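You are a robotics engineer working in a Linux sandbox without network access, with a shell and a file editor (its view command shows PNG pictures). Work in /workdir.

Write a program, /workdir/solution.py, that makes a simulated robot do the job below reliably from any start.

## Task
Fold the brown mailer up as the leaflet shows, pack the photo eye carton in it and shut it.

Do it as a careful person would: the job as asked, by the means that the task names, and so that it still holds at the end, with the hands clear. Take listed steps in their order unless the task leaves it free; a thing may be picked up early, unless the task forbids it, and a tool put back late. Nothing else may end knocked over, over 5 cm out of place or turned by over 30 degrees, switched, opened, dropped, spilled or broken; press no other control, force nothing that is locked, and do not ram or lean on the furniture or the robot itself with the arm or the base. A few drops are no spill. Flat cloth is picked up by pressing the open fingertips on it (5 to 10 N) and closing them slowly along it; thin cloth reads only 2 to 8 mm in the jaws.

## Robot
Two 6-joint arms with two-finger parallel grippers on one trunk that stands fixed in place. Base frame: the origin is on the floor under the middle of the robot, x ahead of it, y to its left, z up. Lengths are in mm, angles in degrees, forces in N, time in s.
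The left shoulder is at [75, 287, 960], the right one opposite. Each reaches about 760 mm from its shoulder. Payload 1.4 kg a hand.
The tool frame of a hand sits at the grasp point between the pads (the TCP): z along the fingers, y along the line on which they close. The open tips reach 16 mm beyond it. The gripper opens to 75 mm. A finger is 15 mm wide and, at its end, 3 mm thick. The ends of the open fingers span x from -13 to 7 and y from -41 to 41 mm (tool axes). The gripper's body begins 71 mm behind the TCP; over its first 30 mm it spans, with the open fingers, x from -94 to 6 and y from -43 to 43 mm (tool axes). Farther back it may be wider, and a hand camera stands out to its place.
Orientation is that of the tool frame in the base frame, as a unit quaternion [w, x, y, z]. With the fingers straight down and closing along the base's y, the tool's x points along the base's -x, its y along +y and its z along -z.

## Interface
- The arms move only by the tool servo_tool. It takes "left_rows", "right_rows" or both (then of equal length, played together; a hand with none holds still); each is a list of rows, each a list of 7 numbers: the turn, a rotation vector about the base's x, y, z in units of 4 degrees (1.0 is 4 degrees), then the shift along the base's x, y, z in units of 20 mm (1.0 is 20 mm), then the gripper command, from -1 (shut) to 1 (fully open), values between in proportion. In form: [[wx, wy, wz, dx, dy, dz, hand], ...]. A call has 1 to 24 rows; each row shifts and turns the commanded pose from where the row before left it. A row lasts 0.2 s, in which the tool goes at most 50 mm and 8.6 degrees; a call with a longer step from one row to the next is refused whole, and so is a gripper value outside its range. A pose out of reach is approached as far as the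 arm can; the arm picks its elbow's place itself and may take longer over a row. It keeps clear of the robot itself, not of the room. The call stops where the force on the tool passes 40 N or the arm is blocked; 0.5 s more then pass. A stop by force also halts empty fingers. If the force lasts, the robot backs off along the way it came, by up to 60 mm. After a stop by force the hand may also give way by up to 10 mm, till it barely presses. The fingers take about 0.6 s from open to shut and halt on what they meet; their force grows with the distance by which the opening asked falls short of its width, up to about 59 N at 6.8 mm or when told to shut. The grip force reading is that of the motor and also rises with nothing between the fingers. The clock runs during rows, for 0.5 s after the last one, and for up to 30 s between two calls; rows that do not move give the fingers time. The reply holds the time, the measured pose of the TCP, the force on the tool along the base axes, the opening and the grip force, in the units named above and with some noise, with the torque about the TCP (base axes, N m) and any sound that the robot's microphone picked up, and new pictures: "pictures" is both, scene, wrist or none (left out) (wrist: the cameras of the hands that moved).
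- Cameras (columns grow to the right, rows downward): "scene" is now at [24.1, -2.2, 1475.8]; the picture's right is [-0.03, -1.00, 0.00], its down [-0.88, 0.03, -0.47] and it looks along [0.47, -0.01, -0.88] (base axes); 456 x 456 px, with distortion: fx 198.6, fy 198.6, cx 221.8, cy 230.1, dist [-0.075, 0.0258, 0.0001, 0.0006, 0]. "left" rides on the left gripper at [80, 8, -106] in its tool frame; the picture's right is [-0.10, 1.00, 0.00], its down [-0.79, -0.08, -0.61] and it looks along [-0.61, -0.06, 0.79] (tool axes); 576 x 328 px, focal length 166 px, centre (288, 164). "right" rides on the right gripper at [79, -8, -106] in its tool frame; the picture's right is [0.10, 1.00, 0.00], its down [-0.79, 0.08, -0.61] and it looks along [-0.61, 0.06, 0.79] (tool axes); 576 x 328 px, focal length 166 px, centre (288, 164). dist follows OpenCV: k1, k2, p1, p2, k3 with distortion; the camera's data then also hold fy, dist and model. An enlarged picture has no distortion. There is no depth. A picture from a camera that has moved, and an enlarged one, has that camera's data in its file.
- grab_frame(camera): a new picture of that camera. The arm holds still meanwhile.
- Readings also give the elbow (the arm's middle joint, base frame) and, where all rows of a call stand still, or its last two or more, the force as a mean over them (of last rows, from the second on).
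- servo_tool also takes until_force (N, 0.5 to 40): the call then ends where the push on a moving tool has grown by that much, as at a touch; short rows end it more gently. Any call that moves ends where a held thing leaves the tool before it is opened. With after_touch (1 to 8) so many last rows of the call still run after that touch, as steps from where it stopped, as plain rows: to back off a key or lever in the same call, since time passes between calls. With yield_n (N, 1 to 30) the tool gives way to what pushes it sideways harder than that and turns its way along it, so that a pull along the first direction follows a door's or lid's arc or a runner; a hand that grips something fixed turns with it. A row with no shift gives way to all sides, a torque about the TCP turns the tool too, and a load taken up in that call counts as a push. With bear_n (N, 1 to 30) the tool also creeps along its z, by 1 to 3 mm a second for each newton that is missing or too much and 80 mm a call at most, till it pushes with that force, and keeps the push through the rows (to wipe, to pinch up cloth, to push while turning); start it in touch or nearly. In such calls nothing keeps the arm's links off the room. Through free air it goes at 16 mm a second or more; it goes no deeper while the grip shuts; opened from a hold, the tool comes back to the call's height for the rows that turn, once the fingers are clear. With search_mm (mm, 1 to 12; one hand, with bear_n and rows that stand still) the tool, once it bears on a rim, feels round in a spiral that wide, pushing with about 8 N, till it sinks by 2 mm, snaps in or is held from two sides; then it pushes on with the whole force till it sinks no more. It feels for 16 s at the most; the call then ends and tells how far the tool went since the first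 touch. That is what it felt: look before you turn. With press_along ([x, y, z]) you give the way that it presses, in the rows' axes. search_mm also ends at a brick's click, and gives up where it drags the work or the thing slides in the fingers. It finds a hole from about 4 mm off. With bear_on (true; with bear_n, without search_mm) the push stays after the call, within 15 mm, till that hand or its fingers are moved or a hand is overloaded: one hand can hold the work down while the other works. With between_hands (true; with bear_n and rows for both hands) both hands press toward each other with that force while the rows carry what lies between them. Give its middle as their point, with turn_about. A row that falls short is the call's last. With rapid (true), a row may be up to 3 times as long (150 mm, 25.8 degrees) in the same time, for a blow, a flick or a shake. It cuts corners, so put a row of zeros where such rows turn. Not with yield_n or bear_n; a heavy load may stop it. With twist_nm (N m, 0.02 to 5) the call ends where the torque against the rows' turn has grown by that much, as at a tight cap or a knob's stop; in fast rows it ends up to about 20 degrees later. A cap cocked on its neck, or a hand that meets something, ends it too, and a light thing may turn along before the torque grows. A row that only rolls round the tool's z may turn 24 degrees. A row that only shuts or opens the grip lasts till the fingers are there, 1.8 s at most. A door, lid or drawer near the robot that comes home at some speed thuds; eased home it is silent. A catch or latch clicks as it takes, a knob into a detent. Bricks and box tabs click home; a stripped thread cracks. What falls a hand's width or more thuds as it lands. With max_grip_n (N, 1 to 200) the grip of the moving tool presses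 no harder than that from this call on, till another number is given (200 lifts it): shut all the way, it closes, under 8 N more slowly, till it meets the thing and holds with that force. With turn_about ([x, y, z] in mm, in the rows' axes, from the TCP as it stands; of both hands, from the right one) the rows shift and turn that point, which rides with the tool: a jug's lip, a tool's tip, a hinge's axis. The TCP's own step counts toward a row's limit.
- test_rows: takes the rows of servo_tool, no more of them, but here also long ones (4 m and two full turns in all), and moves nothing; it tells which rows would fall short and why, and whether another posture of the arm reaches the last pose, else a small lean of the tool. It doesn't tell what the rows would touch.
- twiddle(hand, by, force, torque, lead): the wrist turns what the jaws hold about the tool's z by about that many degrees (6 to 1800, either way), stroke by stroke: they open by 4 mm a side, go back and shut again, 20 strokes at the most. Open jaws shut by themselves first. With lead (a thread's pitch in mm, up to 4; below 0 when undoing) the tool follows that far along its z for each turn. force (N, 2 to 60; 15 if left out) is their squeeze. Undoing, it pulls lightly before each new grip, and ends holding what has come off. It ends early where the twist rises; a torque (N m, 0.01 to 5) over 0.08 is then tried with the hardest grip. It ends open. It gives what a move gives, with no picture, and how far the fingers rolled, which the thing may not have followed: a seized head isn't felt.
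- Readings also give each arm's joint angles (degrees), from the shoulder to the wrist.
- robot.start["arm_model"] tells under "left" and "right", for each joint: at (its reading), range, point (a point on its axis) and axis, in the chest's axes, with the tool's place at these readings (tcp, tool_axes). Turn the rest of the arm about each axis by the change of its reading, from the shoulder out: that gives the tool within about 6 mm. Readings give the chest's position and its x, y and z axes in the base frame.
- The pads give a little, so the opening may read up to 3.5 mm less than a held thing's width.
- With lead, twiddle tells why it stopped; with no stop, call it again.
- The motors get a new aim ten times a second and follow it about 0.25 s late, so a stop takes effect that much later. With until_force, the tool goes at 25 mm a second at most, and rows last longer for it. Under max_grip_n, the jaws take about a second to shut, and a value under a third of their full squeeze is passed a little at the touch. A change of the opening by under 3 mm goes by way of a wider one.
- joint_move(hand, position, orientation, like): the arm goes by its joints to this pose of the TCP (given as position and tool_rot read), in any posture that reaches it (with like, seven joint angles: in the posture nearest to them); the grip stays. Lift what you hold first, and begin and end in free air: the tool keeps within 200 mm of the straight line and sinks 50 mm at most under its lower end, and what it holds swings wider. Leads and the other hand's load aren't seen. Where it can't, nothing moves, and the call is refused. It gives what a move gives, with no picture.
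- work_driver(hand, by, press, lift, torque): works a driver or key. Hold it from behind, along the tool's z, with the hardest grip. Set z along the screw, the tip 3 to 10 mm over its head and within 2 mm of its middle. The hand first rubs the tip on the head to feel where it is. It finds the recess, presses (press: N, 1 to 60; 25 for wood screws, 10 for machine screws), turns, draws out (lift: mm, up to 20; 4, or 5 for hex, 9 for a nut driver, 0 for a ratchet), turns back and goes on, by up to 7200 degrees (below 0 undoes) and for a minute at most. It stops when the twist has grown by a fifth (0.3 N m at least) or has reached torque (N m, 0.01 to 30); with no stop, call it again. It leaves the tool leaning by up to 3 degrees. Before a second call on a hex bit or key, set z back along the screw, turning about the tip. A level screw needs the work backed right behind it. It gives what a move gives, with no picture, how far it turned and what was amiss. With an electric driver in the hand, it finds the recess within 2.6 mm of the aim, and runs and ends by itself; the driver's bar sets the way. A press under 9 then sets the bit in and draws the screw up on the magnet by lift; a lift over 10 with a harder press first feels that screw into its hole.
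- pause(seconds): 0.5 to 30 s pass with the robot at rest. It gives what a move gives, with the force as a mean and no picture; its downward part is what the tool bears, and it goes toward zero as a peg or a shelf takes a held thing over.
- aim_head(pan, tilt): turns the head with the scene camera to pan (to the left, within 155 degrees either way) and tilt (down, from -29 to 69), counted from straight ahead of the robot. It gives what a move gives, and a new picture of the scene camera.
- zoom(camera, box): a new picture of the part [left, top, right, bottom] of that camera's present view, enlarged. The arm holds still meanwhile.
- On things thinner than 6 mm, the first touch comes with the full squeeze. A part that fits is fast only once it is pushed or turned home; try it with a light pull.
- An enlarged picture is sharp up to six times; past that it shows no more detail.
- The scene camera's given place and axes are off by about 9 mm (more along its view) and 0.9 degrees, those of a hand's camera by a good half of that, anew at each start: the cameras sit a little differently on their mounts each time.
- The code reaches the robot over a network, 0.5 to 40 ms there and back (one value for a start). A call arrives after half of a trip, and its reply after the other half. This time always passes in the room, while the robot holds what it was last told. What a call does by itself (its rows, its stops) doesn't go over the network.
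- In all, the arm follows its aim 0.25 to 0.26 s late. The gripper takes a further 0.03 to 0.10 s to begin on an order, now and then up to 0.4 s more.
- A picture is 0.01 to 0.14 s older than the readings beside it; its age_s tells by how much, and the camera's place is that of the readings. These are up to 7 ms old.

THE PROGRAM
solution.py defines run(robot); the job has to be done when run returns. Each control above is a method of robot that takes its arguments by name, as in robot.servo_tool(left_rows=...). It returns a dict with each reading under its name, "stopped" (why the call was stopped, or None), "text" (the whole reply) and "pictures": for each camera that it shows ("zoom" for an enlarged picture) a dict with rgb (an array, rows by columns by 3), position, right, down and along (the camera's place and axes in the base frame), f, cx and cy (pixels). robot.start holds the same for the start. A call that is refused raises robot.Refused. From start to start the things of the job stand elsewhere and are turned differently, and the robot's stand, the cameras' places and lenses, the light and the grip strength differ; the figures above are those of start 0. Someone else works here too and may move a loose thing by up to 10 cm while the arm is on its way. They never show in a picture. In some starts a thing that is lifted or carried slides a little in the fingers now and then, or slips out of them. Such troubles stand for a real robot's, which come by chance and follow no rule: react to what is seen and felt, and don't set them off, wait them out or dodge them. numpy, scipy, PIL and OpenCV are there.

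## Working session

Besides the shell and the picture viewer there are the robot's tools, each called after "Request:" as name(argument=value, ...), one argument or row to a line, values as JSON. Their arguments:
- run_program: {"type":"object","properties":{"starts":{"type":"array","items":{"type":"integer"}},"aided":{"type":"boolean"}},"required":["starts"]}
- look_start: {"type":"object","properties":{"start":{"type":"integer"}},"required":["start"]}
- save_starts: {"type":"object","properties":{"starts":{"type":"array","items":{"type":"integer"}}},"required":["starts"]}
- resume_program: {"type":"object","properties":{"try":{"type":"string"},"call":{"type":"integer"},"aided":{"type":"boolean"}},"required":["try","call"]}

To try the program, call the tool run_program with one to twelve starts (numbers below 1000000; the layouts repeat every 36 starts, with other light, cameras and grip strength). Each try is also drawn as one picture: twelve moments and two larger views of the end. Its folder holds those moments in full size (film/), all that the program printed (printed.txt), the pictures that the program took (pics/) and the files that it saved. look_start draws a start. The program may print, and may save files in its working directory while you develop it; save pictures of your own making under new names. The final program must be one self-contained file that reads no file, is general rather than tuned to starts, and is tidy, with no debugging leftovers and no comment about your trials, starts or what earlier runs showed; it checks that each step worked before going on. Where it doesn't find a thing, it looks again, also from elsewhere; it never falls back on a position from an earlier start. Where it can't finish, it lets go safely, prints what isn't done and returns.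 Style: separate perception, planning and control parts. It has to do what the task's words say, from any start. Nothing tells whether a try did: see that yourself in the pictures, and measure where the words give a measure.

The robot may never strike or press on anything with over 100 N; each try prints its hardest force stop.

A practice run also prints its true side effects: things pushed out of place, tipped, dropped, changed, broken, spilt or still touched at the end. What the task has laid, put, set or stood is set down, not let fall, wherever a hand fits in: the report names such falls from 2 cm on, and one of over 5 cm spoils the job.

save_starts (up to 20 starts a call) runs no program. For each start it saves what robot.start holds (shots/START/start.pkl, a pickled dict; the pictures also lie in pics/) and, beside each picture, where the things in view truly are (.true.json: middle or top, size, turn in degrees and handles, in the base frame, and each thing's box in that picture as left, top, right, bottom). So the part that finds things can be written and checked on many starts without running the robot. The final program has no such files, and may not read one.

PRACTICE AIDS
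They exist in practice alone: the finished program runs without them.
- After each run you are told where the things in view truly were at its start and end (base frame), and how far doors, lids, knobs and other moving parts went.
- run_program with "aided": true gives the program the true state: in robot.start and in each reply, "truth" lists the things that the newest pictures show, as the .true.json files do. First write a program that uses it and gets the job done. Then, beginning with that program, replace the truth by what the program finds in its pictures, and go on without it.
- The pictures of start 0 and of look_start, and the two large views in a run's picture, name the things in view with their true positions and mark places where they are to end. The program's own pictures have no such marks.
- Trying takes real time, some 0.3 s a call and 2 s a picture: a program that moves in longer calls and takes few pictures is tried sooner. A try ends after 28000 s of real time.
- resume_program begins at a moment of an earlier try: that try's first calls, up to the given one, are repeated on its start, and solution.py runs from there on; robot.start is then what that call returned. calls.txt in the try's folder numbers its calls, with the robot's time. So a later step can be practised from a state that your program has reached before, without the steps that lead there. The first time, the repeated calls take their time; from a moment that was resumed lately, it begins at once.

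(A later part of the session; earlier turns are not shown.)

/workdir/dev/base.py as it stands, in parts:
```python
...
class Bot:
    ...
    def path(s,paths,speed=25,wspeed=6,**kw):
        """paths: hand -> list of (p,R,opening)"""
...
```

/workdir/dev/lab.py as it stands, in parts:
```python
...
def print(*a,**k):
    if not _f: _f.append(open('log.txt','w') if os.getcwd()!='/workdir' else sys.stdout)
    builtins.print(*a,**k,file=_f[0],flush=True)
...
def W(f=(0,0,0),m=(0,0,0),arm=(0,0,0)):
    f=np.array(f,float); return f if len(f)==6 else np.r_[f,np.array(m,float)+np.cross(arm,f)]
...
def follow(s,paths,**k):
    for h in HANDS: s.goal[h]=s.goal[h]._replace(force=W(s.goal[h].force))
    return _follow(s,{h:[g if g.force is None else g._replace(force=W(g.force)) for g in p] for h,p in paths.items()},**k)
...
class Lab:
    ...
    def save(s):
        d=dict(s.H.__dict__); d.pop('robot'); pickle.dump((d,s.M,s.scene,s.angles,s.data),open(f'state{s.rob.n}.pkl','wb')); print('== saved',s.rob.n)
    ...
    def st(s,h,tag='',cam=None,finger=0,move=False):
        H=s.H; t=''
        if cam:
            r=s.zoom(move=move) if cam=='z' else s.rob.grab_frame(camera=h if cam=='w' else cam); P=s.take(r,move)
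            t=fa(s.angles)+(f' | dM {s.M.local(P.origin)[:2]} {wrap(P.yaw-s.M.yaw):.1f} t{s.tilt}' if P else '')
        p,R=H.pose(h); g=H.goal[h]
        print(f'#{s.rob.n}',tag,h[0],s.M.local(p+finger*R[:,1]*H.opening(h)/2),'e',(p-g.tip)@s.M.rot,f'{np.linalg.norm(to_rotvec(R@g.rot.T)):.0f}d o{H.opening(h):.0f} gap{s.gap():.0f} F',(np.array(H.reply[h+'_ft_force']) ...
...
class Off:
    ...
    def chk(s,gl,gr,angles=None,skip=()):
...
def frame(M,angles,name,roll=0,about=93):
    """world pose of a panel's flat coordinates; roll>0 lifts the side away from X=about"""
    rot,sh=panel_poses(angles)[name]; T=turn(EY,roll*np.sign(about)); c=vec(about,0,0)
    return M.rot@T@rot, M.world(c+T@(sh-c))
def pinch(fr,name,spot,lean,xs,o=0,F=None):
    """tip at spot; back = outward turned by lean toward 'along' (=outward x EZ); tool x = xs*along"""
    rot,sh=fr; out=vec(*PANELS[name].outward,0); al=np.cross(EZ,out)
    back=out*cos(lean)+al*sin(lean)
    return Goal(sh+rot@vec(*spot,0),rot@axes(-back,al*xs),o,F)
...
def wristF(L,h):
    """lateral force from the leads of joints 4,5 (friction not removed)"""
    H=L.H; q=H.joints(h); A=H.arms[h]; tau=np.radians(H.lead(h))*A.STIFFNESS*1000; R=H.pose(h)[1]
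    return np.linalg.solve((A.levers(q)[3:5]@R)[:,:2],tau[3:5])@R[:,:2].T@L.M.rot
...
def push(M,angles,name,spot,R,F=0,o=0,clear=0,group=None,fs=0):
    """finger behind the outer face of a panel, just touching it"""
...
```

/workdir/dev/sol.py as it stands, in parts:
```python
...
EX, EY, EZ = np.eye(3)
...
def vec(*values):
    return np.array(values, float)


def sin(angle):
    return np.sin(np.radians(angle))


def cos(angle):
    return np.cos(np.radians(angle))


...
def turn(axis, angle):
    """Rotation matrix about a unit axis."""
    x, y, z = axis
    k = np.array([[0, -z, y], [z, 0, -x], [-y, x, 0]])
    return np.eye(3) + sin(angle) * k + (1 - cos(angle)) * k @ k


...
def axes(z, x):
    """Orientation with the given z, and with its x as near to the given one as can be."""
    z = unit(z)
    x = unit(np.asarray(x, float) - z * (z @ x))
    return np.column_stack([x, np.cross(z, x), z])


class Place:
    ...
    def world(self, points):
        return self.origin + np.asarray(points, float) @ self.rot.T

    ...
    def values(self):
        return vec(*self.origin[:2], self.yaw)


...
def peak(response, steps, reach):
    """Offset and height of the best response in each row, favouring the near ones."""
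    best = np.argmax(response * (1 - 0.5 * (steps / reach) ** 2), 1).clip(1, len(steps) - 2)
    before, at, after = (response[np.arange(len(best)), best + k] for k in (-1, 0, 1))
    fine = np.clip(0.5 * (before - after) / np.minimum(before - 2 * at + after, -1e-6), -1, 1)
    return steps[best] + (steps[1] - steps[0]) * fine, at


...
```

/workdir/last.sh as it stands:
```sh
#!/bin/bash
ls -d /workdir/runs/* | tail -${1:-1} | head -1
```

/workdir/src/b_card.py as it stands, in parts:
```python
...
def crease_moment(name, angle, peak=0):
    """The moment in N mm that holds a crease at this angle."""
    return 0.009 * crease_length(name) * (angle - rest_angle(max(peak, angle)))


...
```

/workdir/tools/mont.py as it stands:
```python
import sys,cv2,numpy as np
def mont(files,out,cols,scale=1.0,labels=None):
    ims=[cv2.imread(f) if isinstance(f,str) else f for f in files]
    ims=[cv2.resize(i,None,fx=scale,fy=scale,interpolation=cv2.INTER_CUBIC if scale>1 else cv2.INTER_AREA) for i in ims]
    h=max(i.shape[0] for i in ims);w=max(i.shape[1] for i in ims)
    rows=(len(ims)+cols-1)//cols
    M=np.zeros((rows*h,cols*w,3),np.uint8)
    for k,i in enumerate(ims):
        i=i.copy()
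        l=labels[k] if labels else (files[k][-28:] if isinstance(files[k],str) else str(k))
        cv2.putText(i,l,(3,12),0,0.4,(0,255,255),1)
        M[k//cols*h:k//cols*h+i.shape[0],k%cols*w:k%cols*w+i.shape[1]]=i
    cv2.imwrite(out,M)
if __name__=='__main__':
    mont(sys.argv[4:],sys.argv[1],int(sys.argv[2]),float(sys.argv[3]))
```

```bash
cd /workdir; cat src/d_see.py src/e_plan.py src/f_ctl.py
```

```text
# -------------------------------------------------------------------------------- perception

class View:
    """A picture together with the best known pose of its camera."""

    def __init__(self, picture):
        self.rgb = picture['rgb']
        self.position = np.array(picture['position'], float)
        self.rot = axes(picture['along'], np.array(picture['right'], float))
        self.focal = vec(picture['f'], picture.get('fy') or picture['f'])
        self.centre = vec(picture['cx'], picture['cy']) - 0.5
        self.dist = picture.get('dist')
        self.colours()

    def colours(self):
        """Balance the colours on the grey of the table, then mark card and gripper."""
        smooth = cv2.GaussianBlur(self.rgb.astype(np.float32), (0, 0), 0.7)
        light = smooth.mean(2)
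        warmth = (smooth[..., 0] + 8) / (smooth[..., 2] + 8)
        bright = light > 0.6 * np.percentile(light, 97)
        coolest = np.percentile(warmth[bright], 8)
        grey = np.median(smooth[bright & (warmth < 1.12 * coolest) & (warmth > 0.95 * coolest)], 0)
        self.tint = smooth / grey
        red, green, blue = self.tint.transpose(2, 0, 1)
        self.light, self.chroma = self.tint.mean(2), red - blue
        self.strength = self.chroma / (red + 0.05)
        self.hue = (green - blue) / np.maximum(self.chroma, 1e-3)
        self.brown = ((self.strength > 0.15) & (self.strength < 0.72) & (self.hue > 0.25) & (self.hue < 0.95)
                      & (self.light > 0.22))
        dark = ((self.light < 0.56) & (self.strength < 0.15)).astype(np.uint8)
        self.dark = cv2.morphologyEx(dark, cv2.MORPH_OPEN, np.ones((5, 5), np.uint8)) > 0

    def nudge(self, change):
        self.position = self.position + change[:3]
        self.rot = from_rotvec(change[3:]) @ self.rot

    def depth(self, points):
        return (points - self.position) @ self.rot[:, 2]

    def pixels(self, points, change=None):
        position, rot = self.position, self.rot
        if change is not None:
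            position, rot = position + change[:3], from_rotvec(change[3:]) @ rot
        seen = (np.asarray(points, float) - position) @ rot
        flat = seen[..., :2] / np.maximum(seen[..., 2:], 1.0)
        if self.dist is not None:
            r2 = np.minimum((flat**2).sum(-1, keepdims=True), 4.0)
            flat = flat * (1 + self.dist[0] * r2 + self.dist[1] * r2**2)
        return self.centre + self.focal * flat

    def inside(self, pixels, border=3):
        return ((pixels >= border) & (pixels < vec(*self.light.shape[::-1]) - 1 - border)).all(-1)


def sample(image, pixels):
    grid = np.asarray(pixels, np.float32).reshape(len(pixels), -1, 2)
    values = cv2.remap(image.astype(np.float32), grid, None, cv2.INTER_LINEAR, borderMode=cv2.BORDER_REPLICATE)
    return values.reshape(pixels.shape[:-1] + image.shape[2:])


def peak(response, steps, reach):
    """Offset and height of the best response in each row, favouring the near ones."""
    best = np.argmax(response * (1 - 0.5 * (steps / reach) ** 2), 1).clip(1, len(steps) - 2)
    before, at, after = (response[np.arange(len(best)), best + k] for k in (-1, 0, 1))
    fine = np.clip(0.5 * (before - after) / np.minimum(before - 2 * at + after, -1e-6), -1, 1)
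    return steps[best] + (steps[1] - steps[0]) * fine, at


def match_outline(view, points, outward, change, reach):
    """Where the card ends along the normal of each outline point of the flat blank."""
    pixels = view.pixels(points, change)
    along = unit(view.pixels(points + 0.5 * np.cross(EZ, outward), change) - pixels)
    normal = view.pixels(points + 0.5 * outward, change) - pixels
    normal = unit(normal - along * (normal * along).sum(1, keepdims=True))
    steps = np.arange(-reach - 1, reach + 1.01, 0.5)
    line = pixels[:, None] + steps[:, None] * normal[:, None]
    chroma = sample(view.chroma, line)
    drop, steps, line = chroma[:, :-4] - chroma[:, 4:], steps[2:-2], line[:, 2:-2]
    drop[sample(view.dark, line + 3 * normal[:, None]) > 0.1] = 0
    drop[sample(view.brown, line - 2 * normal[:, None]) < 0.5] = 0
    offset, height = peak(drop, steps, reach)
    found = (view.depth(points) > 30) & view.inside(pixels) & (height > 0.05) & (sample(view.dark, pixels) < 0.5)
    return (pixels + offset[:, None] * normal)[found], normal[found], found


def robust_step(misfit, values, centre, spread, scale, share):
    """One reweighted Gauss-Newton step; gives the new values and their information matrix."""
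    residual = misfit(values)
    slope = np.array([(misfit(values + 0.01 * e) - residual) / 0.01 for e in np.eye(len(values))]).T
    weight = share / (1 + (residual / scale) ** 2) ** 2 / scale**2
    information = slope.T @ (weight[:, None] * slope) + np.diag(spread**-2.0)
    pull = slope.T @ (weight * residual) + (values - centre) / spread**2
    return values - np.linalg.solve(information, pull), information


def locate_camera(view, place):
    """Correct a view's pose by the outline of the flat blank; gives its covariance, or None."""
    rim = RIM[RIM[:, 5] < 0]
    points = place.world(np.c_[rim[:, 1:3], np.full(len(rim), 2 * HALF)])
    outward = np.c_[rim[:, 3:5], np.zeros(len(rim))] @ place.rot.T
    change, spread = np.zeros(6), vec(15, 15, 15, 4, 4, 4)
    for reach in (30, 24, 16, 10, 6, 4, 2.5, 2, 2):
        targets, normals, found = match_outline(view, points, outward, change, reach)
        if found.sum() < 40:
            return None

        def misfit(values):
            return ((view.pixels(points[found], values) - targets) * normals).sum(1)

        for _ in range(3):
            change, information = robust_step(misfit, change, 0, spread, reach / 4, 0.25 if reach < 5 else 0.05)
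    if (np.abs(misfit(change)) < 0.7).sum() < 110:
        return None
    view.nudge(change)
    return np.linalg.inv(information)


# ---------------------------------------------------------------------------------- planning

Goal = namedtuple('Goal', 'tip rot opening force', defaults=(None,) * 4)
STAND = 150.0


def card_grid(step=9.0):
    """Rows of (panel, x, y) that cover the blank."""
    rows = [RIM[::2, :3]]
    for index, name in enumerate(NAMES):
        outline = np.array(PANELS[name].outline, np.float32)
        (x0, y0), (x1, y1) = outline.min(0), outline.max(0)
        rows.append([(index, x, y) for x in np.arange(x0 + 3.5, x1, step) for y in np.arange(y0 + 3.5, y1, step)
                     if cv2.pointPolygonTest(outline, (float(x), float(y)), False) > 0])
    return np.vstack(rows)


GRID = card_grid()


def card_points(angles, rows=GRID, lift=0.0):
    """Where these rows of (panel, x, y) lie in the mailer's frame."""
    poses = panel_poses(angles)
    rots, shifts = (np.array([poses[name][k] for name in NAMES]) for k in (0, 1))
    index = rows[:, 0].astype(int)
    return np.einsum('kij,kj->ki', rots[index], np.c_[rows[:, 1:3], np.full(len(rows), lift)]) + shifts[index]


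def hand_gap(goal, points):
    """About how far each point is from the fingers, the gripper's body and the camera."""
    x, y, z = ((points - goal.tip) @ goal.rot).T
    depth, aside = -z, np.abs(y) - goal.opening / 2
    finger = np.max([-depth, depth - 90, x - 7, 0.71 * (-x - 8 - depth), -aside, 0.95 * (aside - 3 - 0.32 * depth)], 0)
    body = np.max([85 - depth, depth - 190, x - 7, -x - 94, np.abs(y) - 48], 0)
    camera = np.max([np.abs(depth - 130) - 18, -x, x - 100, np.abs(y) - 22], 0)
    return np.min([finger, body, camera], 0)


def arm_balls(arm, goal):
    """The balls of an arm at a goal, and its margin to the joint limits and to the robot's stand."""
    q, margin = arm.readings(goal.tip, goal.rot)
    centres, radii = arm.spheres(q + arm.errors[:6])
    lead = q + arm.give(q, NO_FORCE if goal.force is None else goal.force)
    aimed = arm.spheres(lead)[0]
    room = np.maximum(aimed[:, 0] - STAND, aimed[:, 2] - 910) - radii
    return centres + arm.errors[12:15], radii, min(margin, (lead - Arm.LOW).min(), (Arm.HIGH - lead).min()), room.min()


def ball_gap(first, second):
    return (np.linalg.norm(first[0][:, None] - second[0], axis=2) - first[1][:, None] - second[1]).min()


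# ----------------------------------------------------------------------------------- control

class Hands:
    """Moves the fingertips along true paths in spite of soft, sticky joints."""

    def __init__(self, robot):
        self.robot, self.reply = robot, robot.start
        self.arms, self.command, self.goal = {}, {}, {}
        for hand in HANDS:
            points = robot.start['arm_model'][hand]['point']
            self.arms[hand] = Arm(hand, vec(*points[0][:2], points[1][2]) + robot.start['chest position'])
            self.restart(hand, self.opening(hand))

    def restart(self, hand, opening):
        """Take the present pose as the command, as the robot does at the start and after a stop."""
        self.command[hand] = *self.read_pose(hand), opening
        self.goal[hand] = Goal(*self.pose(hand), opening, NO_FORCE)

    def read_pose(self, hand):
        w, x, y, z = self.reply[hand + '_tool_rot']
        rot = Rotation.from_quat([x, y, z, w]).as_matrix()
        return self.reply[hand + '_position'] + rot @ TIP, rot

    def joints(self, hand):
        """The joint readings, refined by the finer reading of the tip's place."""
        arm, q = self.arms[hand], np.delete(self.reply[hand + '_joint angles'], 2)
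        levers = np.radians(arm.levers(q))
        return q + levers @ np.linalg.solve(levers.T @ levers + 4 * np.eye(3), self.read_pose(hand)[0] - arm.forward(q)[0])

    def lead(self, hand):
        return self.arms[hand].inverse(*self.command[hand][:2])[0] - self.joints(hand)

    def pose(self, hand):
        return self.arms[hand].true_pose(self.joints(hand), self.lead(hand))

    def tip(self, hand):
        return self.pose(hand)[0]

    def opening(self, hand):
        return self.reply[hand + '_opening']

    def send(self, steps, **options):
        """Play lists of (joint command, opening), one list for each hand and all of one length."""
        poses = {hand: [self.command[hand]] for hand in steps}
        for step in zip(*steps.values()):
            ends = {hand: (*self.arms[hand].forward(np.clip(q, Arm.LOW + 0.5, Arm.HIGH - 0.5)), opening)
                    for hand, (q, opening) in zip(steps, step)}
            count = max(self.pieces(poses[hand][-1], ends[hand], 44, 8) for hand in steps)
            for hand in steps:
                (tip0, rot0, open0), (tip1, rot1, open1) = poses[hand][-1], ends[hand]
                poses[hand] += [(tip0 + (tip1 - tip0) * s, blend(rot0, rot1, s), open0 + (open1 - open0) * s)
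                                for s in np.arange(1, count + 1) / count]
        total = len(next(iter(poses.values()))) - 1
        for first in range(0, total, 24):
            batch = {hand: path[first:first + 25] for hand, path in poses.items()}
            rows = {hand + '_rows': [self.row(a, b) for a, b in zip(path, path[1:])] for hand, path in batch.items()}
            self.reply = self.robot.servo_tool(**rows, pictures='none', **options)
            for hand, path in batch.items():
                self.command[hand] = path[-1]
            if self.reply['stopped'] or 'would meet' in self.reply['text']:
                for hand in steps:
                    self.restart(hand, self.command[hand][2])
                return False
        return True

    @staticmethod
    def pieces(start, end, length, angle):
        return int(np.ceil(max(np.linalg.norm(end[0] - start[0]) / length,
                               np.linalg.norm(to_rotvec(end[1] @ start[1].T)) / angle, 1)))

    @staticmethod
    def row(start, end):
        shift = end[0] - end[1] @ TIP - start[0] + start[1] @ TIP
        return [*map(float, to_rotvec(end[1] @ start[1].T) / 4), *map(float, shift / 20),
                float(np.clip(end[2] / 37.5 - 1, -1, 1))]

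    def follow(self, paths, speed=20, spin=6, **options):
        """Run through lists of goals; the command leads each joint by its friction and its load."""
        steps = {hand: [] for hand in paths}
        last = {hand: self.arms[hand].readings(*self.pose(hand))[0] for hand in paths}
        for index in range(max(map(len, paths.values()))):
            ends = {hand: Goal(*(old if new is None else new
                                 for old, new in zip(self.goal[hand], path[min(index, len(path) - 1)])))
                    for hand, path in paths.items()}
            count = max(max(self.pieces(self.goal[hand], end, speed, spin),
                            int(np.linalg.norm((end.force - self.goal[hand].force)[:3]) / 4))
                        for hand, end in ends.items())
            for hand, end in ends.items():
                arm, start = self.arms[hand], self.goal[hand]
                for s in np.arange(1, count + 1) / count:
                    q, _ = arm.readings(start.tip + (end.tip - start.tip) * s, blend(start.rot, end.rot, s))
                    force = start.force + (end.force - start.force) * s
                    lead = (arm.friction(q, force) + Arm.PLAY) * np.tanh((q - last[hand]) / 0.12)
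                    lead += arm.give(q, force)
                    steps[hand].append((q + lead, start.opening + (end.opening - start.opening) * s))
                    last[hand] = q
                self.goal[hand] = end
        return self.send(steps, **options)

    def move(self, hand, *goals, **options):
        return self.follow({hand: goals}, **options)

    def settle(self, hand, tolerance=1.2, tries=4):
        """In free air, work off the error that the joints' friction has left."""
        arm, goal = self.arms[hand], self.goal[hand]
        for attempt in range(tries + 1):
            tip, rot = self.pose(hand)
            error = np.linalg.norm(goal.tip - tip)
            if error < tolerance or attempt == tries:
                return error
            q = self.joints(hand)
            missing = arm.readings(goal.tip, goal.rot)[0] - arm.readings(tip, rot)[0]
            load, friction = arm.give(q, goal.force), arm.friction(q, goal.force)
            lead, way = self.lead(hand) - load, np.sign(missing)
            start = np.where(lead * way > 0.6 * friction, np.minimum(lead * way, 1.5 * friction), 0.85 * friction)
            lead = np.where(np.abs(missing) > 0.08, missing + way * start, 0.5 * lead)
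            self.send({hand: [(q + lead + load, goal.opening)]})

    def hand_view(self, hand):
        """A picture of the hand's camera, and the camera's nominal pose on the tool."""
        view = View(self.robot.grab_frame(camera=hand)['pictures'][hand])
        tip, rot = self.read_pose(hand)
        mount = (view.position - tip) @ rot, rot.T @ view.rot
        view.position, view.rot = self.arms[hand].camera_pose(self.joints(hand), self.lead(hand), mount)
        return view, mount
```

```bash
cd /workdir; cat dev/lab.py dev/opt.py; cat solution.py; cat show.sh build.py
```

```text
import sys,pickle,glob,os,time,builtins
import sol
from sol import *
np.set_printoptions(precision=1,suppress=True,linewidth=200)
_f=[]
def print(*a,**k):
    if not _f: _f.append(open('log.txt','w') if os.getcwd()!='/workdir' else sys.stdout)
    builtins.print(*a,**k,file=_f[0],flush=True)
sol.print=print
TN={'left outer wall':'left outer','left wall top':'left top','left inner wall':'left inner','right outer wall':'right outer','right wall top':'right top','right inner wall':'right inner','front wall':'front','back wall':'back','lid':'lid','tuck flap':'flap','left lid wing':'left wing','right lid wing':'right wing','left front ear':'left front ear','right front ear':'right front ear','left back ear':'left back ear','right back ear':'right back ear'}
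AB=dict(zip(TN.values(),'Lo Lt Li Ro Rt Ri F B lid flap Lw Rw LF RF LB RB'.split()))
def truth(r): return {t['name']:t for t in r.get('truth',[])}
def tangles(r):
    T=truth(r); return {a:T['brown mailer '+k]['now'] for k,a in TN.items() if 'brown mailer '+k in T}
def tplace(r):
    T=truth(r); m=T.get('brown mailer')
    if m is None: return None
    A=[(0,0)];B=[m['centre'][:2]]
    for k,v in(('left outer wall',(-93,0)),('right outer wall',(93,0)),('front wall',(0,-56.5)),('back wall',(0,56.5))):
        t=T.get('brown mailer '+k)
        if t: A.append(v);B.append(t['pivot'][:2])
    A=np.array(A,float);B=np.array(B,float); a=A-A.mean(0);b=B-B.mean(0)
    y=np.radians(m['yaw']); s=(a[:,0]*b[:,1]-a[:,1]*b[:,0]).sum()+4000*np.sin(y); c=(a*b).sum()+4000*np.cos(y)
    yaw=np.degrees(np.arctan2(s,c)); return Place(*(B.mean(0)-turn(EZ,yaw)[:2,:2]@A.mean(0)),yaw)
def extra(r): return [l for l in r['text'].split('\n') if not l.startswith(('left_','right_','chest','head','time','left joints','right joints','stops so far'))]
def fa(a): return ' '.join(f'{AB[k]}={v:.0f}' for k,v in a.items() if abs(v)>1.5)
class Rob:
    """counts calls"""
    def __init__(s,robot,n=0): s._r=robot; s.n=n; s.start=robot.start; s.Refused=robot.Refused; s.last=robot.start
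    def __getattr__(s,k):
        f=getattr(s._r,k)
        def g(**a):
            r=f(**a); s.n+=1; s.last=r
            if k=='servo_tool':
                e=extra(r)
                with open('kin.txt','a') as fk:
                    for h in HANDS: fk.write(' '.join(map(str,[SIGN[h],*r[h+'_joint angles'],*r[h+'_position'],*r[h+'_tool_rot'],*r['chest position'],*np.ravel(r['chest axes'])]))+'\n')
                if r['stopped'] or e: print(f'   #{s.n} !',r['stopped'],*[x[:150] for x in e])
            return r
        return g
def W(f=(0,0,0),m=(0,0,0),arm=(0,0,0)):
    f=np.array(f,float); return f if len(f)==6 else np.r_[f,np.array(m,float)+np.cross(arm,f)]
_follow=Hands.follow
def follow(s,paths,**k):
    for h in HANDS: s.goal[h]=s.goal[h]._replace(force=W(s.goal[h].force))
    return _follow(s,{h:[g if g.force is None else g._replace(force=W(g.force)) for g in p] for h,p in paths.items()},**k)
Hands.follow=follow
class Lab:
    def __init__(s,robot,run=None,n=0):
        s.rob=Rob(robot,n); s.angles={}; s.data={}
        if run is None:
            s.H=Hands(s.rob); s.M=tplace(robot.start); s.scene=View(robot.start['pictures']['scene'])
        else:
            d,s.M,s.scene,s.angles,s.data=pickle.load(open(glob.glob(f'/workdir/runs/{run}*/state{n}.pkl')[0],'rb'))
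            s.H=Hands.__new__(Hands); s.H.__dict__.update(d); s.H.robot=s.rob
        old=Arm.readings
        def readings(a,tip,rot):
            q,m=old(a,tip,rot)
            if m<0 and s.rob.n!=s.warned: s.warned=s.rob.n; print('   IK!',a.sign,s.M.local(tip),q,f'{m:.1f}')
            return q,m
        s.warned=-1; Arm.readings=readings
    def save(s):
        d=dict(s.H.__dict__); d.pop('robot'); pickle.dump((d,s.M,s.scene,s.angles,s.data),open(f'state{s.rob.n}.pkl','wb')); print('== saved',s.rob.n)
    def take(s,r,move):
        s.angles.update(tangles(r)); P=tplace(r)
        if P is not None:
            s.P=P; s.tilt=truth(r)['brown mailer'].get('tilt')
            if move: s.M=P
        return P
    def zoom(s,p=(0,0,40),size=330,move=False):
        P=s.M.world(p); u,v=s.scene.pixels(P); h=size/2*s.scene.focal[0]/s.scene.depth(P)
        r=s.rob.zoom(camera='scene',box=[int(u-h),int(v-h),int(u+h),int(v+h)]); s.take(r,move); return r
    def st(s,h,tag='',cam=None,finger=0,move=False):
        H=s.H; t=''
        if cam:
            r=s.zoom(move=move) if cam=='z' else s.rob.grab_frame(camera=h if cam=='w' else cam); P=s.take(r,move)
            t=fa(s.angles)+(f' | dM {s.M.local(P.origin)[:2]} {wrap(P.yaw-s.M.yaw):.1f} t{s.tilt}' if P else '')
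        p,R=H.pose(h); g=H.goal[h]
        print(f'#{s.rob.n}',tag,h[0],s.M.local(p+finger*R[:,1]*H.opening(h)/2),'e',(p-g.tip)@s.M.rot,f'{np.linalg.norm(to_rotvec(R@g.rot.T)):.0f}d o{H.opening(h):.0f} gap{s.gap():.0f} F',(np.array(H.reply[h+'_ft_force'])@s.M.rot).round(),t)
    def hold(s,h,p,b,x,F=(0,0,-20),o=0,up=30):
        H=s.H; H.move(h,s.G((p[0],p[1],up),b,x,o,(0,0,0)),speed=25); H.settle(h,2); H.move(h,s.G((p[0],p[1],3)),speed=8)
        f=H.arms[h].bearable(H.goal[h],W(s.M.rot@vec(*F))); H.move(h,Goal(force=f)); s.st(h,f'hold {f[:3]@s.M.rot}')
    def lift(s,h,dz=35):
        H=s.H; H.move(h,Goal(force=NO_FORCE),Goal(H.goal[h].tip+EZ*dz))
    def gap(s): return ball_gap(*[arm_balls(s.H.arms[h],Goal(*s.H.pose(h))) for h in HANDS])
    def G(s,p=None,back=None,x=None,o=None,F=None,finger=0):
        R=None if back is None else s.M.rot@axes(-vec(*back),vec(*x))
        tip=None if p is None else s.M.world(p)
        if finger: tip=tip-finger*R[:,1]*o/2
        return Goal(tip,R,o,None if F is None else s.M.rot@vec(*F))
    def calibrate(s):
        H=s.H; R0=axes(-EZ,-EX); park={'left':vec(230,480,930),'right':vec(250,-450,930)}
        H.follow({h:[Goal(park[h],R0,0)] for h in HANDS},speed=35)
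        for h in HANDS:
            a=H.arms[h]; c=s.M.world((0,20,0)); rad=unit((c-a.shoulder)*[1,1,0]); tan=np.cross(EZ,rad); r0=(c-a.shoulder)@rad
            for out,side,roll,dr,dt,z in((30,0,0,0,0,120),(12,25,70,-40,-50,70),(45,0,85,30,60,70),(12,-25,-70,-40,50,70),(45,0,-85,30,-60,70),(10,0,0,-30,0,50)):
                R=axes(-EZ+rad*np.tan(np.radians(out))+tan*np.tan(np.radians(side)),-rad)@turn(EZ,roll)
                p=c+rad*(np.clip(r0+dr,330,460 if out<20 else 560)-r0)+tan*dt+EZ*z
                H.move(h,Goal(p,R),speed=35,spin=7); H.move(h,Goal())
                v,mount=H.hand_view(h); C=locate_camera(v,s.M)
                if C is None: print('cal fail'); continue
                W=np.linalg.inv(np.linalg.cholesky(C+np.diag(vec(.5,.5,.4,.09,.09,.08)**2)))
                chi=a.learn(Sighting(H.joints(h),H.lead(h),mount,v.position,v.rot,W))
            print(h,a.errors,f'{chi:.1f}')
            H.move(h,Goal(p+EZ*100),Goal(park[h],R0),speed=35)

class Off:
    """offline checks"""
    G=Lab.G
    def __init__(s,x=342,y=111,yaw=-88.5):
        s.M=Place(x,y,yaw); s.arms={h:Arm(h,(60,-300*SIGN[h],960)) for h in HANDS}
        for a in s.arms.values(): a.errors=a.errors*0
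    def chk(s,gl,gr,angles=None,skip=()):
        B=[arm_balls(s.arms[h],g) if g else None for h,g in zip(HANDS,(gl,gr))]; t=''
        for h,g,b in zip(HANDS,(gl,gr),B):
            if g is None: continue
            u=(b[0]-vec(534,293,730))@turn(EZ,-39); lf=np.maximum(-u[:,1]*.81+u[:,2]*.59,np.abs(u[:,0])-210)-b[1]
            t+=f'{h[0]}: lim{b[2]:4.0f} stand{b[3]:4.0f} leaf{lf.min():4.0f} '
            if angles is not None:
                keep=np.array([NAMES[int(i)] not in skip for i in GRID[:,0]]); P=s.M.world(card_points(angles))[keep]; d=hand_gap(g,P); far=np.linalg.norm(P-g.tip,axis=1)>12; d[~far]=99
                t+=f'card{d.min():4.0f} {NAMES[int(GRID[keep][d.argmin(),0])]:15s}'
        if gl and gr: t+=f' gap{ball_gap(*B):4.0f}'
        return t

def _drag(s,T,pts):
    H=s.H; M0=s.M; R={}
    for h in HANDS:
        rad=unit((M0.world(pts[h])-H.arms[h].shoulder)*[1,1,0]); R[h]=axes(-EZ+rad*.17,-SIGN[h]*EY)
    H.follow({h:[Goal(M0.world(pts[h])+EZ*150,R[h],0),Goal(M0.world(pts[h])+EZ*20)] for h in HANDS},speed=35)
    H.follow({h:[Goal(M0.world(pts[h])),Goal(force=-7*EZ)] for h in HANDS},speed=8)
    way=[Place(*(M0.values()+(T.values()-M0.values())*u)) for u in np.linspace(0,1,5)]
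    H.follow({h:[Goal(P.world(pts[h]),force=-7*EZ+6*unit(T.world(pts[h])-M0.world(pts[h]))) for P in way] for h in HANDS},speed=8)
    s.M=T
    H.follow({h:[Goal(force=NO_FORCE),Goal(H.tip(h)+EZ*60)] for h in HANDS},speed=15)
    s.st('left','dragged','z',move=True); print(s.M.values())
Lab.drag=_drag
def _flick(s,h,edge,d,x,N=16,o0=64,o1=56,r0=-1.8,r1=28,name=None):
    H=s.H; d=vec(*d,0); P=vec(*edge,3)-d*71
    def g(r,o,dz=0,F=0):
        u=cos(r)*d+sin(r)*EZ; return s.G(P+d*max(0,69-o)+u*o/2+EZ*dz,cos(r)*EZ-sin(r)*d,x,o,(0,0,-F))
    H.move(h,g(r0,75,70),g(r0,75,12),speed=35); H.settle(h,1.2); H.move(h,g(r0,75),g(r0,75,0,N),speed=5)
    H.move(h,g(r0,o0,0,N),Goal(),Goal()); s.st(h,f'shut g{H.reply[h+"_grasp_force"]}')
    H.move(h,*[g(r0+(r1-r0)*u**1.5,o0+(o1-o0)*u,0,N) for u in np.linspace(0,1,16)[1:]]); s.st(h,f'rolled g{H.reply[h+"_grasp_force"]}','w')
    H.move(h,g(r1,o1,0,8)._replace(opening=o1+8),Goal(force=NO_FORCE),g(r1,75,15),g(0,75,60)); s.st(h,'flicked','w',move=True)
Lab.flick=_flick
def elastic(a): return min(a,0.4*a+7.2)
def fsign(back,x,d): return 1 if axes(-vec(*back),vec(*x))[:,1]@vec(*d)>0 else -1

def frame(M,angles,name,roll=0,about=93):
    """world pose of a panel's flat coordinates; roll>0 lifts the side away from X=about"""
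    rot,sh=panel_poses(angles)[name]; T=turn(EY,roll*np.sign(about)); c=vec(about,0,0)
    return M.rot@T@rot, M.world(c+T@(sh-c))
def pinch(fr,name,spot,lean,xs,o=0,F=None):
    """tip at spot; back = outward turned by lean toward 'along' (=outward x EZ); tool x = xs*along"""
    rot,sh=fr; out=vec(*PANELS[name].outward,0); al=np.cross(EZ,out)
    back=out*cos(lean)+al*sin(lean)
    return Goal(sh+rot@vec(*spot,0),rot@axes(-back,al*xs),o,F)
def _chk(s,tag=''):
    H=s.H; B=[arm_balls(H.arms[h],H.goal[h]._replace(force=W(H.goal[h].force))) for h in HANDS]
    return ' '.join(f'{h[0]}:lim{b[2]:.0f},st{b[3]:.0f}' for h,b in zip(HANDS,B))
Lab.chk=_chk
def wristF(L,h):
    """lateral force from the leads of joints 4,5 (friction not removed)"""
    H=L.H; q=H.joints(h); A=H.arms[h]; tau=np.radians(H.lead(h))*A.STIFFNESS*1000; R=H.pose(h)[1]
    return np.linalg.solve((A.levers(q)[3:5]@R)[:,:2],tau[3:5])@R[:,:2].T@L.M.rot
def tilted(M,roll=0,h=0,about=62):
    """world rot,shift of the mailer frame: front hinge lifted by h at X=about, far edge on table"""
    T=turn(EY,roll)@turn(EX,-np.degrees(h/321)); c=vec(about,-56.5,0)
    return M.rot@T, M.world(c+EZ*h-T@c)
def fr2(base,angles,name):
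    rot,sh=panel_poses(angles)[name]; return base[0]@rot, base[1]+base[0]@sh
def seen(L,names):
    T=truth(L.rob.last); return ' '.join(f"{AB[TN[k]]}{L.M.local(T['brown mailer '+k]['centre'])}" for k in names if 'brown mailer '+k in T)
def family(name):
    out=[name]
    for n in NAMES:
        if PANELS[n].parent in out: out.append(n)
    return out
FINE=np.vstack([RIM[:,:3],GRID])
def push(M,angles,name,spot,R,F=0,o=0,clear=0,group=None,fs=0):
    """finger behind the outer face of a panel, just touching it"""
    rot,sh=frame(M,angles,name); n=rot[:,2]; tip=sh+rot@vec(*spot,-1.5)-fs*R[:,1]*o/2
    rows=FINE[np.isin(FINE[:,0],[NAMES.index(k) for k in (group or family(name))])]
    P=M.world(card_points(angles,rows,-1.5))
    face=np.array([tip+R@vec(x,fs*o/2+y,0) for x in(-8,7) for y in ((-3,3) if not fs else (0,3*fs))])
    tip=tip-n*((face-sh)@n+1.5).max()
    for k in range(60):
        if hand_gap(Goal(tip,R,o),P).min()>=-.3: break
        tip=tip-n
    return Goal(tip-n*clear,R,o,n*F)
def hand_pts(o=0):
    P=[]
    for d in (0,10,20,30,45,60,75,87):
        for x in np.linspace(7,-8-d,2+int(d//12)):
            for s in (-1,1): P.append((x,s*(o/2+3+.32*d),-d))
    for d in (87,110,135,160):
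        for x in np.linspace(7,-94,7):
            for y in np.linspace(-48,48,7):
                if d==87 or abs(y)>47 or x>6 or x<-93: P.append((x,y,-d))
    for x in (25,45,65): P.append((x,0,-140))
    P+=[(x,y,z) for x in(70,100) for y in(-5,22) for z in(-112,-145)]+[(x,y,z) for x in(70,100) for y in(-22,) for z in(-112,-145)]
    return np.array(P,float)
from lab import *
HP=hand_pts()
def ori(M,az,el,roll):
    """back vector: azimuth az from -X toward +Y, elevation el; roll 0: tool x toward -Y"""
    b=vec(-cos(el)*cos(az),cos(el)*sin(az),sin(el)); t=turn(EZ,-az)@vec(0,-1,0)
    return M.rot@axes(-b,t)@turn(EZ,roll+az)
def margins(O,h,g,angles,skip=(),other=None,d=153,leaf=(534,293)):
    g=g._replace(force=W(NO_FORCE if g.force is None else g.force)); B=arm_balls(O.arms[h],g)
    u=(B[0]-vec(*leaf,730))@turn(EZ,-39); lf=(np.maximum(-u[:,1]*.81+u[:,2]*.59,np.abs(u[:,0])-210)-B[1]).min()
    keep=~np.isin(GRID[:,0],[NAMES.index(k) for k in skip]); P=O.M.world(card_points(angles,GRID[keep]))
    card=min(hand_gap(g,P).min(),(np.linalg.norm(P[::3,None]-B[0][:14],axis=2)-B[1][:14]).min()*.5)
    pts=g.tip+hand_pts(g.opening)@g.rot.T; far=np.linalg.norm(pts-g.tip,axis=1)>50
    low=min(pts[far,2].min()-730,(B[0][:14,2]-B[1][:14]).min()-745,(pts[:,2].min()-730)*3+3)
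    gap=ball_gap(B,other) if other is not None else 300
    return vec(B[2],B[3],lf,card,low,gap)
SC=vec(15,25,25,8,10,30)
def search(f,lo,hi,n=250,seed=0,x0=None):
    rng=np.random.default_rng(seed); lo,hi=vec(*lo),vec(*hi); X=[lo+(hi-lo)*rng.random(len(lo)) for _ in range(n if x0 is None else 0)]+([vec(*x0)] if x0 is not None else [])
    def val(x): m=f(x)/SC; return -np.log(np.exp(-2*np.minimum(m,4)).sum())/2
    pool=sorted([(val(x),tuple(x)) for x in X])[::-1][:4]; out=[]
    for v,x in pool:
        x=vec(*x)
        for k in range(n//2):
            y=np.clip(x+(hi-lo)*rng.normal(size=len(x))*.1*.985**(k*250/n),lo,hi); w=val(y)
            if w>v: v,x=w,y
        out.append((v,x))
    for v,x in sorted(out,key=lambda t:-t[0])[:3]: print(f'{v:.1f}',x.round(),f(x).round())
import sys; sys.path.insert(0,'/workdir/dev')
from lab import *
def run(robot):
    L=Lab(robot,'050',102); H=L.H; G=L.G; lean=15; spot=[62.1,-82.2]; peak={'front':100,'back':91}
    def P(f,down=0,Fh=0,X=0):
        g=pinch(frame(L.M,{'front':f},'front'),'front',spot,lean,-1)
        Mf=.55*crease_moment('front',f,peak['front']); hinge=L.M.world((62,-56.5,1.5))
        w=W(vec(0,0,-down),-Mf*L.M.rot[:,0],hinge-g.tip)+W(L.M.rot@vec(0,Fh,0),arm=L.M.world((X,0,0))-g.tip)
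        return g._replace(force=w)
    def A(a,F=0,clear=0,az=45,el=37,roll=60,X=-70,Y=160):
        b=vec(-cos(el)*cos(az),cos(el)*sin(az),sin(el)); R=L.M.rot@axes(-b,vec(0,-1,0))@turn(EZ,roll)
        return push(L.M,{'back':a},'lid',(X,Y),R,F,clear=clear)
    h='left'; g=A(32,clear=6); print(L.M.local(g.tip))
    H.move(h,G((-190,130,100)),g._replace(tip=g.tip+L.M.rot@vec(-90,0,25)),speed=25); H.move(h,g._replace(tip=g.tip+L.M.rot@vec(-40,0,0)),g,speed=12); L.st(h,'behind '+L.chk(),'z')
    def stage(tag,*rows):
        H.follow({'left':[A(a,F,el=el) for a,F,f,el in rows],'right':[P(f,5,F*sin(a)*.7,-70) for a,F,f,el in rows]},speed=12); L.st(h,f'{tag} {wristF(L,h)} '+L.chk(),'z'); L.st('right')
    stage('60',(45,.4,100,37),(60,.7,100,37))
    stage('90',(75,1,100,37),(90,1.3,95,37))
    stage('120',(105,1.4,80,40),(120,1.4,62,45))
    stage('150',(135,1.4,58,50),(150,1.4,56,55))
    stage('off',(130,1,58,50),(110,.6,60,42),(90,.2,62,37),(62,0,62,37)); L.save()
#!/bin/bash
cd /workdir; D=$(./last.sh); tail -${1:-60} $D/log.txt | cut -c1-${W:-200}; tail -5 $D/printed.txt | cut -c1-200
F=$(ls $D/pics/*zoom.png 2>/dev/null | tail -${4:-12}); [ -n "$F" ] && python3 tools/mont.py v/a.png ${2:-4} ${3:-0.75} $F; true
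import glob,sys
src=''.join(open(f).read() for f in sorted(glob.glob('/workdir/src/[a-z]_*.py')))
open('/workdir/dev/sol.py','w').write(src)
if len(sys.argv)>1: open('/workdir/solution.py','w').write(src)
print(len(src.split('\n')),'lines')
```

```bash
cd /workdir; rm -f v/a.png; W=260 ./show.sh 30 3 0.8 6; ls runs/051_start14 runs/051_start14/film | head -40
```

```text
[-70.  182.   -4.1]
   #103 ! stopped in row 8 (left hand): the arm was blocked; the commanded pose is now the measured one the left forearm leant on something, up to 23 N stopped in row 8 (left hand): the arm was blocked; the commanded pose is now the measured one
   #104 ! None the left forearm leant on something, up to 9 N
#105 behind l:lim29,st53 r:lim30,st93 l [-74.6 190.2   2.8] e [-4.6  8.2  6.9] 3d o0 gap243 F [-7. -0.  8.] B=32 F=99 | dM [0.1 0.2] -0.1 t1
#107 60 [ 1.6 -1.1  2.3] l:lim34,st98 r:lim31,st92 l [-72.7 122.7  90.5] e [-2.7  4.4  5.2] 2d o0 gap157 F [ 2.  5. -2.] B=61 F=94 lid=2 | dM [-2.4  9.2] 1.1 t3
#107  r [ 60.2 -42.6  35.2] e [-1.9  9.4  8.4] 3d o2 gap157 F [-0. -3.  1.] 
#109 90 [ 1.5 -1.3  2.4] l:lim34,st114 r:lim31,st99 l [-71.7  67.2 112.5] e [-1.7  4.2  7.5] 2d o0 gap120 F [ 2.  6. -2.] B=82 F=95 lid=3 | dM [-2.9  0.7] 2.1 t2
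#109  r [ 60.2 -50.4  33.5] e [-1.9  3.9  6.4] 2d o2 gap120 F [-0.  3. -2.] 
#111 120 [ 1.3 -0.1  1. ] l:lim42,st85 r:lim33,st73 l [-73.   17.9 100.1] e [-3.   7.8  5.9] 2d o0 gap160 F [ 3.  5. -0.] Ro=2 B=84 F=84 lid=2 | dM [ -4.  -22.2] 3.3 t19
#111  r [ 60.2 -81.2  28.1] e [ -1.9 -12.6   3.9] 4d o2 gap160 F [-1.  0. -1.] 
#113 150 [ 2.1 -1.4  1.5] l:lim48,st46 r:lim27,st57 l [-73.  -14.7  60.6] e [-3.  16.1  3.5] 4d o0 gap135 F [-1.  4.  4.] Ro=2 B=134 F=73 | dM [ -6.5 -20.9] 4.4 t15
#113  r [ 58.8 -82.3  25.8] e [ -3.3 -11.4   3. ] 4d o2 gap135 F [ 1. -4.  7.] 
#115 off [-0.1 -1.6  1.2] l:lim35,st99 r:lim33,st68 l [-72.9 122.5  91.4] e [-2.9  8.   3.5] 3d o0 gap240 F [-2. -5.  1.] B=63 F=62 | dM [ -3.9 -10.1] 3.2 t1
#115  r [ 60.9 -73.3  28.1] e [-1.2 -4.7  4. ] 2d o2 gap240 F [ 1.  0. -2.] 
== saved 115
runs/051_start14:
calls.txt
film
film.png
kin.txt
log.txt
pics
printed.txt
solution.py
state115.pkl

runs/051_start14/film:
00_119s.png
01_126s.png
02_126s.png
03_134s.png
04_134s.png
05_142s.png
06_142s.png
07_152s.png
08_152s.png
09_160s.png
10_160s.png
11_164s.png
```

View /workdir/v/a.png

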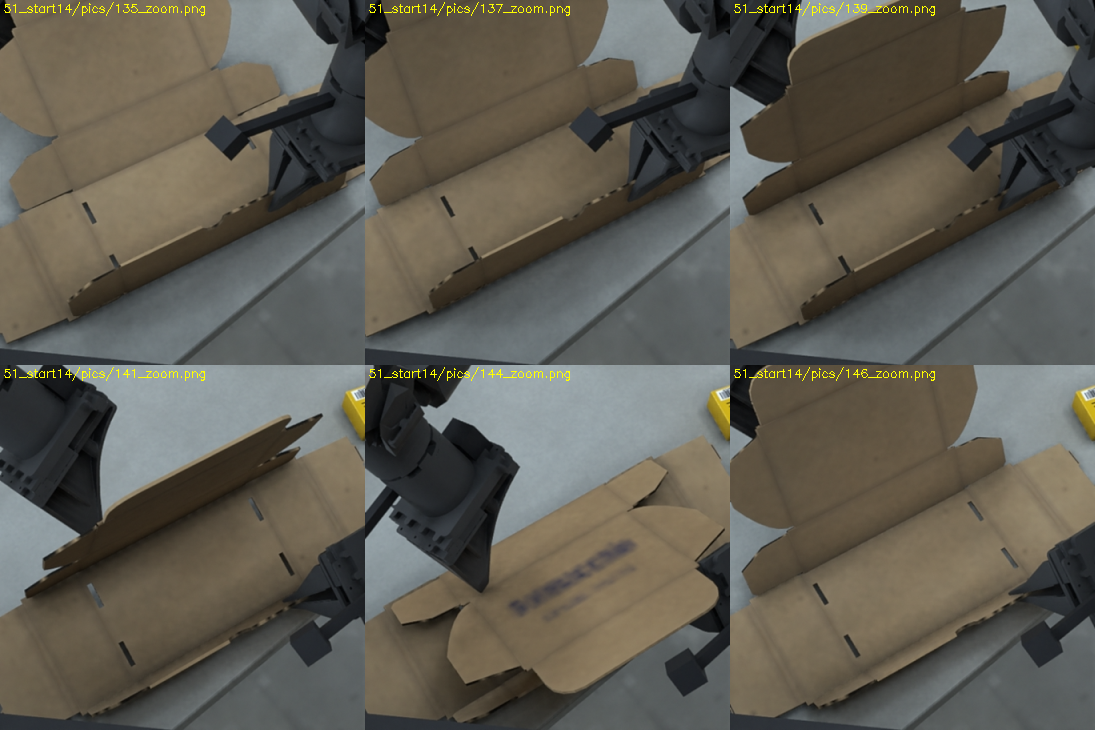

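```bash
cd /workdir; cat > solution.py <<'E'
import sys; sys.path.insert(0,'/workdir/dev')
from lab import *
def run(robot):
    L=Lab(robot,'051',115); H=L.H; G=L.G; lean=15; spot=[62.1,-82.2]; peak={'front':100,'back':134}
    def P(f,down=0,Fh=0,X=0):
        g=pinch(frame(L.M,{'front':f},'front'),'front',spot,lean,-1)
        Mf=.55*crease_moment('front',f,peak['front']); hinge=L.M.world((62,-56.5,1.5))
        w=W(vec(0,0,-down),-Mf*L.M.rot[:,0],hinge-g.tip)+W(L.M.rot@vec(0,Fh,0),arm=L.M.world((X,0,0))-g.tip)
        return g._replace(force=w)
    def A(a,F=0,clear=0,az=60,el=37,roll=60,X=-30,Y=100):
        b=vec(-cos(el)*cos(az),cos(el)*sin(az),sin(el)); R=L.M.rot@axes(-b,vec(0,-1,0))@turn(EZ,roll)
        return push(L.M,{'back':a},'back',(X,Y),R,F,clear=clear)
    h='left'; L.st(h,'start','z',move=True); print(L.M.values())
    def stage(tag,*rows):
        H.follow({'left':[A(a,F,el=el,Y=Y,az=az) for a,F,f,el,Y,az in rows],'right':[P(f,5,F*sin(a)*.7,-30) for a,F,f,el,Y,az in rows]},speed=12); L.st(h,f'{tag} {wristF(L,h)} '+L.chk(),'z'); L.st('right')
    stage('90',(63,0,60,37,150,48),(80,.3,55,37,130,55),(95,.8,50,37,110,60))
    stage('130',(110,1.5,45,42,100,60),(130,3,40,50,100,60))
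    stage('150',(140,3.5,35,55,100,60),(152,4,35,58,100,60))
    stage('168',(160,4,35,60,100,60),(168,4,35,60,100,60))
    stage('off',(150,2,35,58,100,60),(130,1,35,50,100,60),(110,.6,40,42,100,60),(90,0,50,37,110,60),(70,0,60,37,130,55)); L.save()
E
```

```text
(no output)
```

Request:
resume_program(
  try="runs/051_start14",
  call=115,
  aided=true,
)

```text
start 14: the program ran to its end; ended at 173 s after 11 calls; force stops 0; side effects: mailer front is still touched; picture: runs/052_start14/film.png
truly, at the start (base frame, mm): brown mailer middle [382.0, 86.0, 731.0], turned -81.0 degrees; photo eye carton middle [549.0, -175.0, 743.0], turned 117.0 degrees; brown mailer inside top [386.0, 86.0, 733.0], turned -81.0 degrees; brown mailer left front ear middle [283.0, 185.0, 731.0], turned to -0.0 degrees (shut 90.0, open 0.0); brown mailer front wall middle [301.0, 72.0, 731.0], turned to 0.0 degrees (shut 90.0, open 0.0); brown mailer left outer wall middle [363.0, 204.0, 731.0], turned to -0.0 degrees (shut 90.0, open 0.0); brown mailer left wall top middle [358.0, 233.0, 731.0], turned to 0.0 degrees (shut 90.0, open 0.0); brown mailer left inner wall middle [353.0, 262.0, 731.0], turned to 0.0 degrees (shut 90.0, open 0.0); brown mailer left back ear middle [444.0, 212.0, 731.0], turned to 0.0 degrees (shut 90.0, open 0.0); brown mailer back wall middle [465.0, 99.0, 731.0], turned to -0.0 degrees (shut 90.0, open 0.0); brown mailer right front ear middle [321.0, -41.0, 731.0], turned to -0.0 degrees (shut 90.0, open 0.0); brown mailer right outer wall middle [402.0, -33.0, 731.0], turned to -0.0 degrees (shut 90.0, open 0.0); brown mailer left lid wing middle [529.0, 212.0, 731.0], turned to 0.0 degrees (shut 90.0, open 0.0);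 brown mailer right wall top middle [407.0, -62.0, 731.0], turned to 0.0 degrees (shut 90.0, open 0.0); brown mailer right back ear middle [482.0, -14.0, 731.0], turned to 0.0 degrees (shut 90.0, open 0.0); brown mailer lid middle [545.0, 112.0, 731.0], turned to -0.0 degrees (shut 90.0, open 0.0)
truly, at the end (base frame, mm): brown mailer middle [336.0, 27.0, 737.0], turned -51.0 degrees; photo eye carton middle [549.0, -175.0, 743.0], turned 117.0 degrees; brown mailer inside top [339.0, 30.0, 738.0], turned -51.0 degrees; brown mailer lid middle [413.0, 88.0, 833.0], turned to 0.3 degrees (shut 90.0, open 0.0); brown mailer right front ear middle [355.0, -106.0, 759.0], turned to 0.1 degrees (shut 90.0, open 0.0); brown mailer front wall middle [282.0, -18.0, 762.0], turned to 54.8 degrees (shut 90.0, open 0.0); brown mailer back wall middle [388.0, 69.0, 758.0], turned to 70.5 degrees (shut 90.0, open 0.0); brown mailer left lid wing middle [349.0, 166.0, 836.0], turned to 1.4 degrees (shut 90.0, open 0.0); brown mailer tuck flap middle [437.0, 106.0, 904.0], turned to 0.0 degrees (shut 90.0, open 0.0); brown mailer right outer wall middle [412.0, -66.0, 735.0], turned to 1.0 degrees (shut 90.0, open 0.0); brown mailer left back ear middle [315.0, 158.0, 758.0], turned to -0.8 degrees (shut 90.0, open 0.0); brown mailer right wall top middle [431.0, -89.0, 735.0], turned to 0.3 degrees (shut 90.0, open 0.0); brown mailer right lid wing middle [478.0, 10.0, 832.0], turned to 0.4 degrees (shut 90.0, open 0.0); brown mailer right inner wall middle [450.0, -111.0, 735.0], turned to 0.0 degrees (shut 90.0, open 0.0); brown mailer right back ear middle [461.0, -20.0, 754.0], turned to -0.8 degrees (shut 90.0, open 0.0); brown mailer left outer wall middle [260.0, 120.0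, 739.0], turned to 0.0 degrees (shut 90.0, open 0.0)
truly, parts that move: brown mailer left front ear turns from 90 (shut) to 0 (open) degrees: -0 at the start, -0 to 0.1 on the way, 0.1 at the end; brown mailer front wall turns from 90 (shut) to 0 (open) degrees: 0 at the start, 0 to 98.6 on the way, 54.8 at the end; brown mailer left outer wall turns from 90 (shut) to 0 (open) degrees: -0 at the start, -0 to 0.8 on the way, 0 at the end; brown mailer left wall top turns from 90 (shut) to 0 (open) degrees: 0 at the start, 0 to 0.2 on the way, 0.2 at the end; brown mailer left inner wall turns from 90 (shut) to 0 (open) degrees: 0 at the start, 0 to 0 on the way, -0 at the end; brown mailer left back ear turns from 90 (shut) to 0 (open) degrees: 0 at the start, -4.3 to 0.2 on the way, -0.8 at the end; brown mailer back wall turns from 90 (shut) to 0 (open) degrees: -0 at the start, -0 to 139.1 on the way, 70.5 at the end; brown mailer right front ear turns from 90 (shut) to 0 (open) degrees: -0 at the start, -0 to 0.1 on the way, 0.1 at the end
```

```bash
cd /workdir; rm -f v/a.png; W=260 ./show.sh 30 3 0.8 6
```

```text
#116 start l [-61.5 136.2  91.4] e [-2.4  8.1  3.5] 3d o0 gap240 F [-2. -5.  1.] B=63 F=62 | dM [0. 0.] 0.0 t1
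[337.5  22.7 -53.6]
#118 90 [-0.3 -1.4  1.3] l:lim35,st89 r:lim23,st41 l [-32.7  62.7  59.5] e [-2.7  5.1  4.2] 2d o0 gap167 F [-4. -3.  1.] B=76 F=52 | dM [-7.6 -9.8] 2.9 t1
#118  r [ 57.2 -77.5  24.6] e [-4.9 -4.5  3.4] 3d o2 gap167 F [ 0. -1.  4.] 
#120 130 [ 1.1  1.3 -0.6] l:lim47,st98 r:lim17,st29 l [-32.6  29.3  49.9] e [-2.6 -2.6 12.2] 1d o0 gap140 F [3. 4. 2.] B=114 F=41 | dM [-8.7 -8.3] 3.9 t0
#120  r [ 57.1 -78.   20.6] e [-5.  -1.8  2.6] 3d o2 gap140 F [ 1. -1.  5.] 
#122 150 [ 1.8  1.1 -0.1] l:lim55,st100 r:lim9,st17 l [-35.7  20.2  33. ] e [-5.7  0.4  8. ] 1d o0 gap129 F [3. 4. 3.] B=136 RB=-2 F=36 | dM [-10.   -6.3] 4.2 t0
#122  r [ 56.4 -76.7  19. ] e [-5.7  0.9  2.7] 3d o2 gap129 F [ 1. -2.  5.] 
#124 168 [ 3.4  2.1 -0.1] l:lim57,st99 r:lim9,st16 l [-35.7  18.2  28.9] e [-5.7  3.6 15.1] 2d o0 gap127 F [-1.  5. 12.] B=139 LB=-4 RB=-4 F=36 | dM [-9.9 -6.2] 4.2 t0
#124  r [ 56.2 -76.9  18.9] e [-5.9  0.6  2.7] 3d o2 gap127 F [ 1. -2.  2.] 
#126 off [ 0.9 -1.6  2.2] l:lim35,st90 r:lim31,st58 l [-31.9  98.2  71.8] e [-1.9  7.2  4.7] 3d o0 gap185 F [ 0. -1. -2.] B=70 F=55 | dM [-4.1  1.7] 3.1 t4
#126  r [ 60.3 -63.4  33.5] e [-1.8  5.9  9.7] 3d o2 gap185 F [ 0.  0. -3.] 
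== saved 126
```

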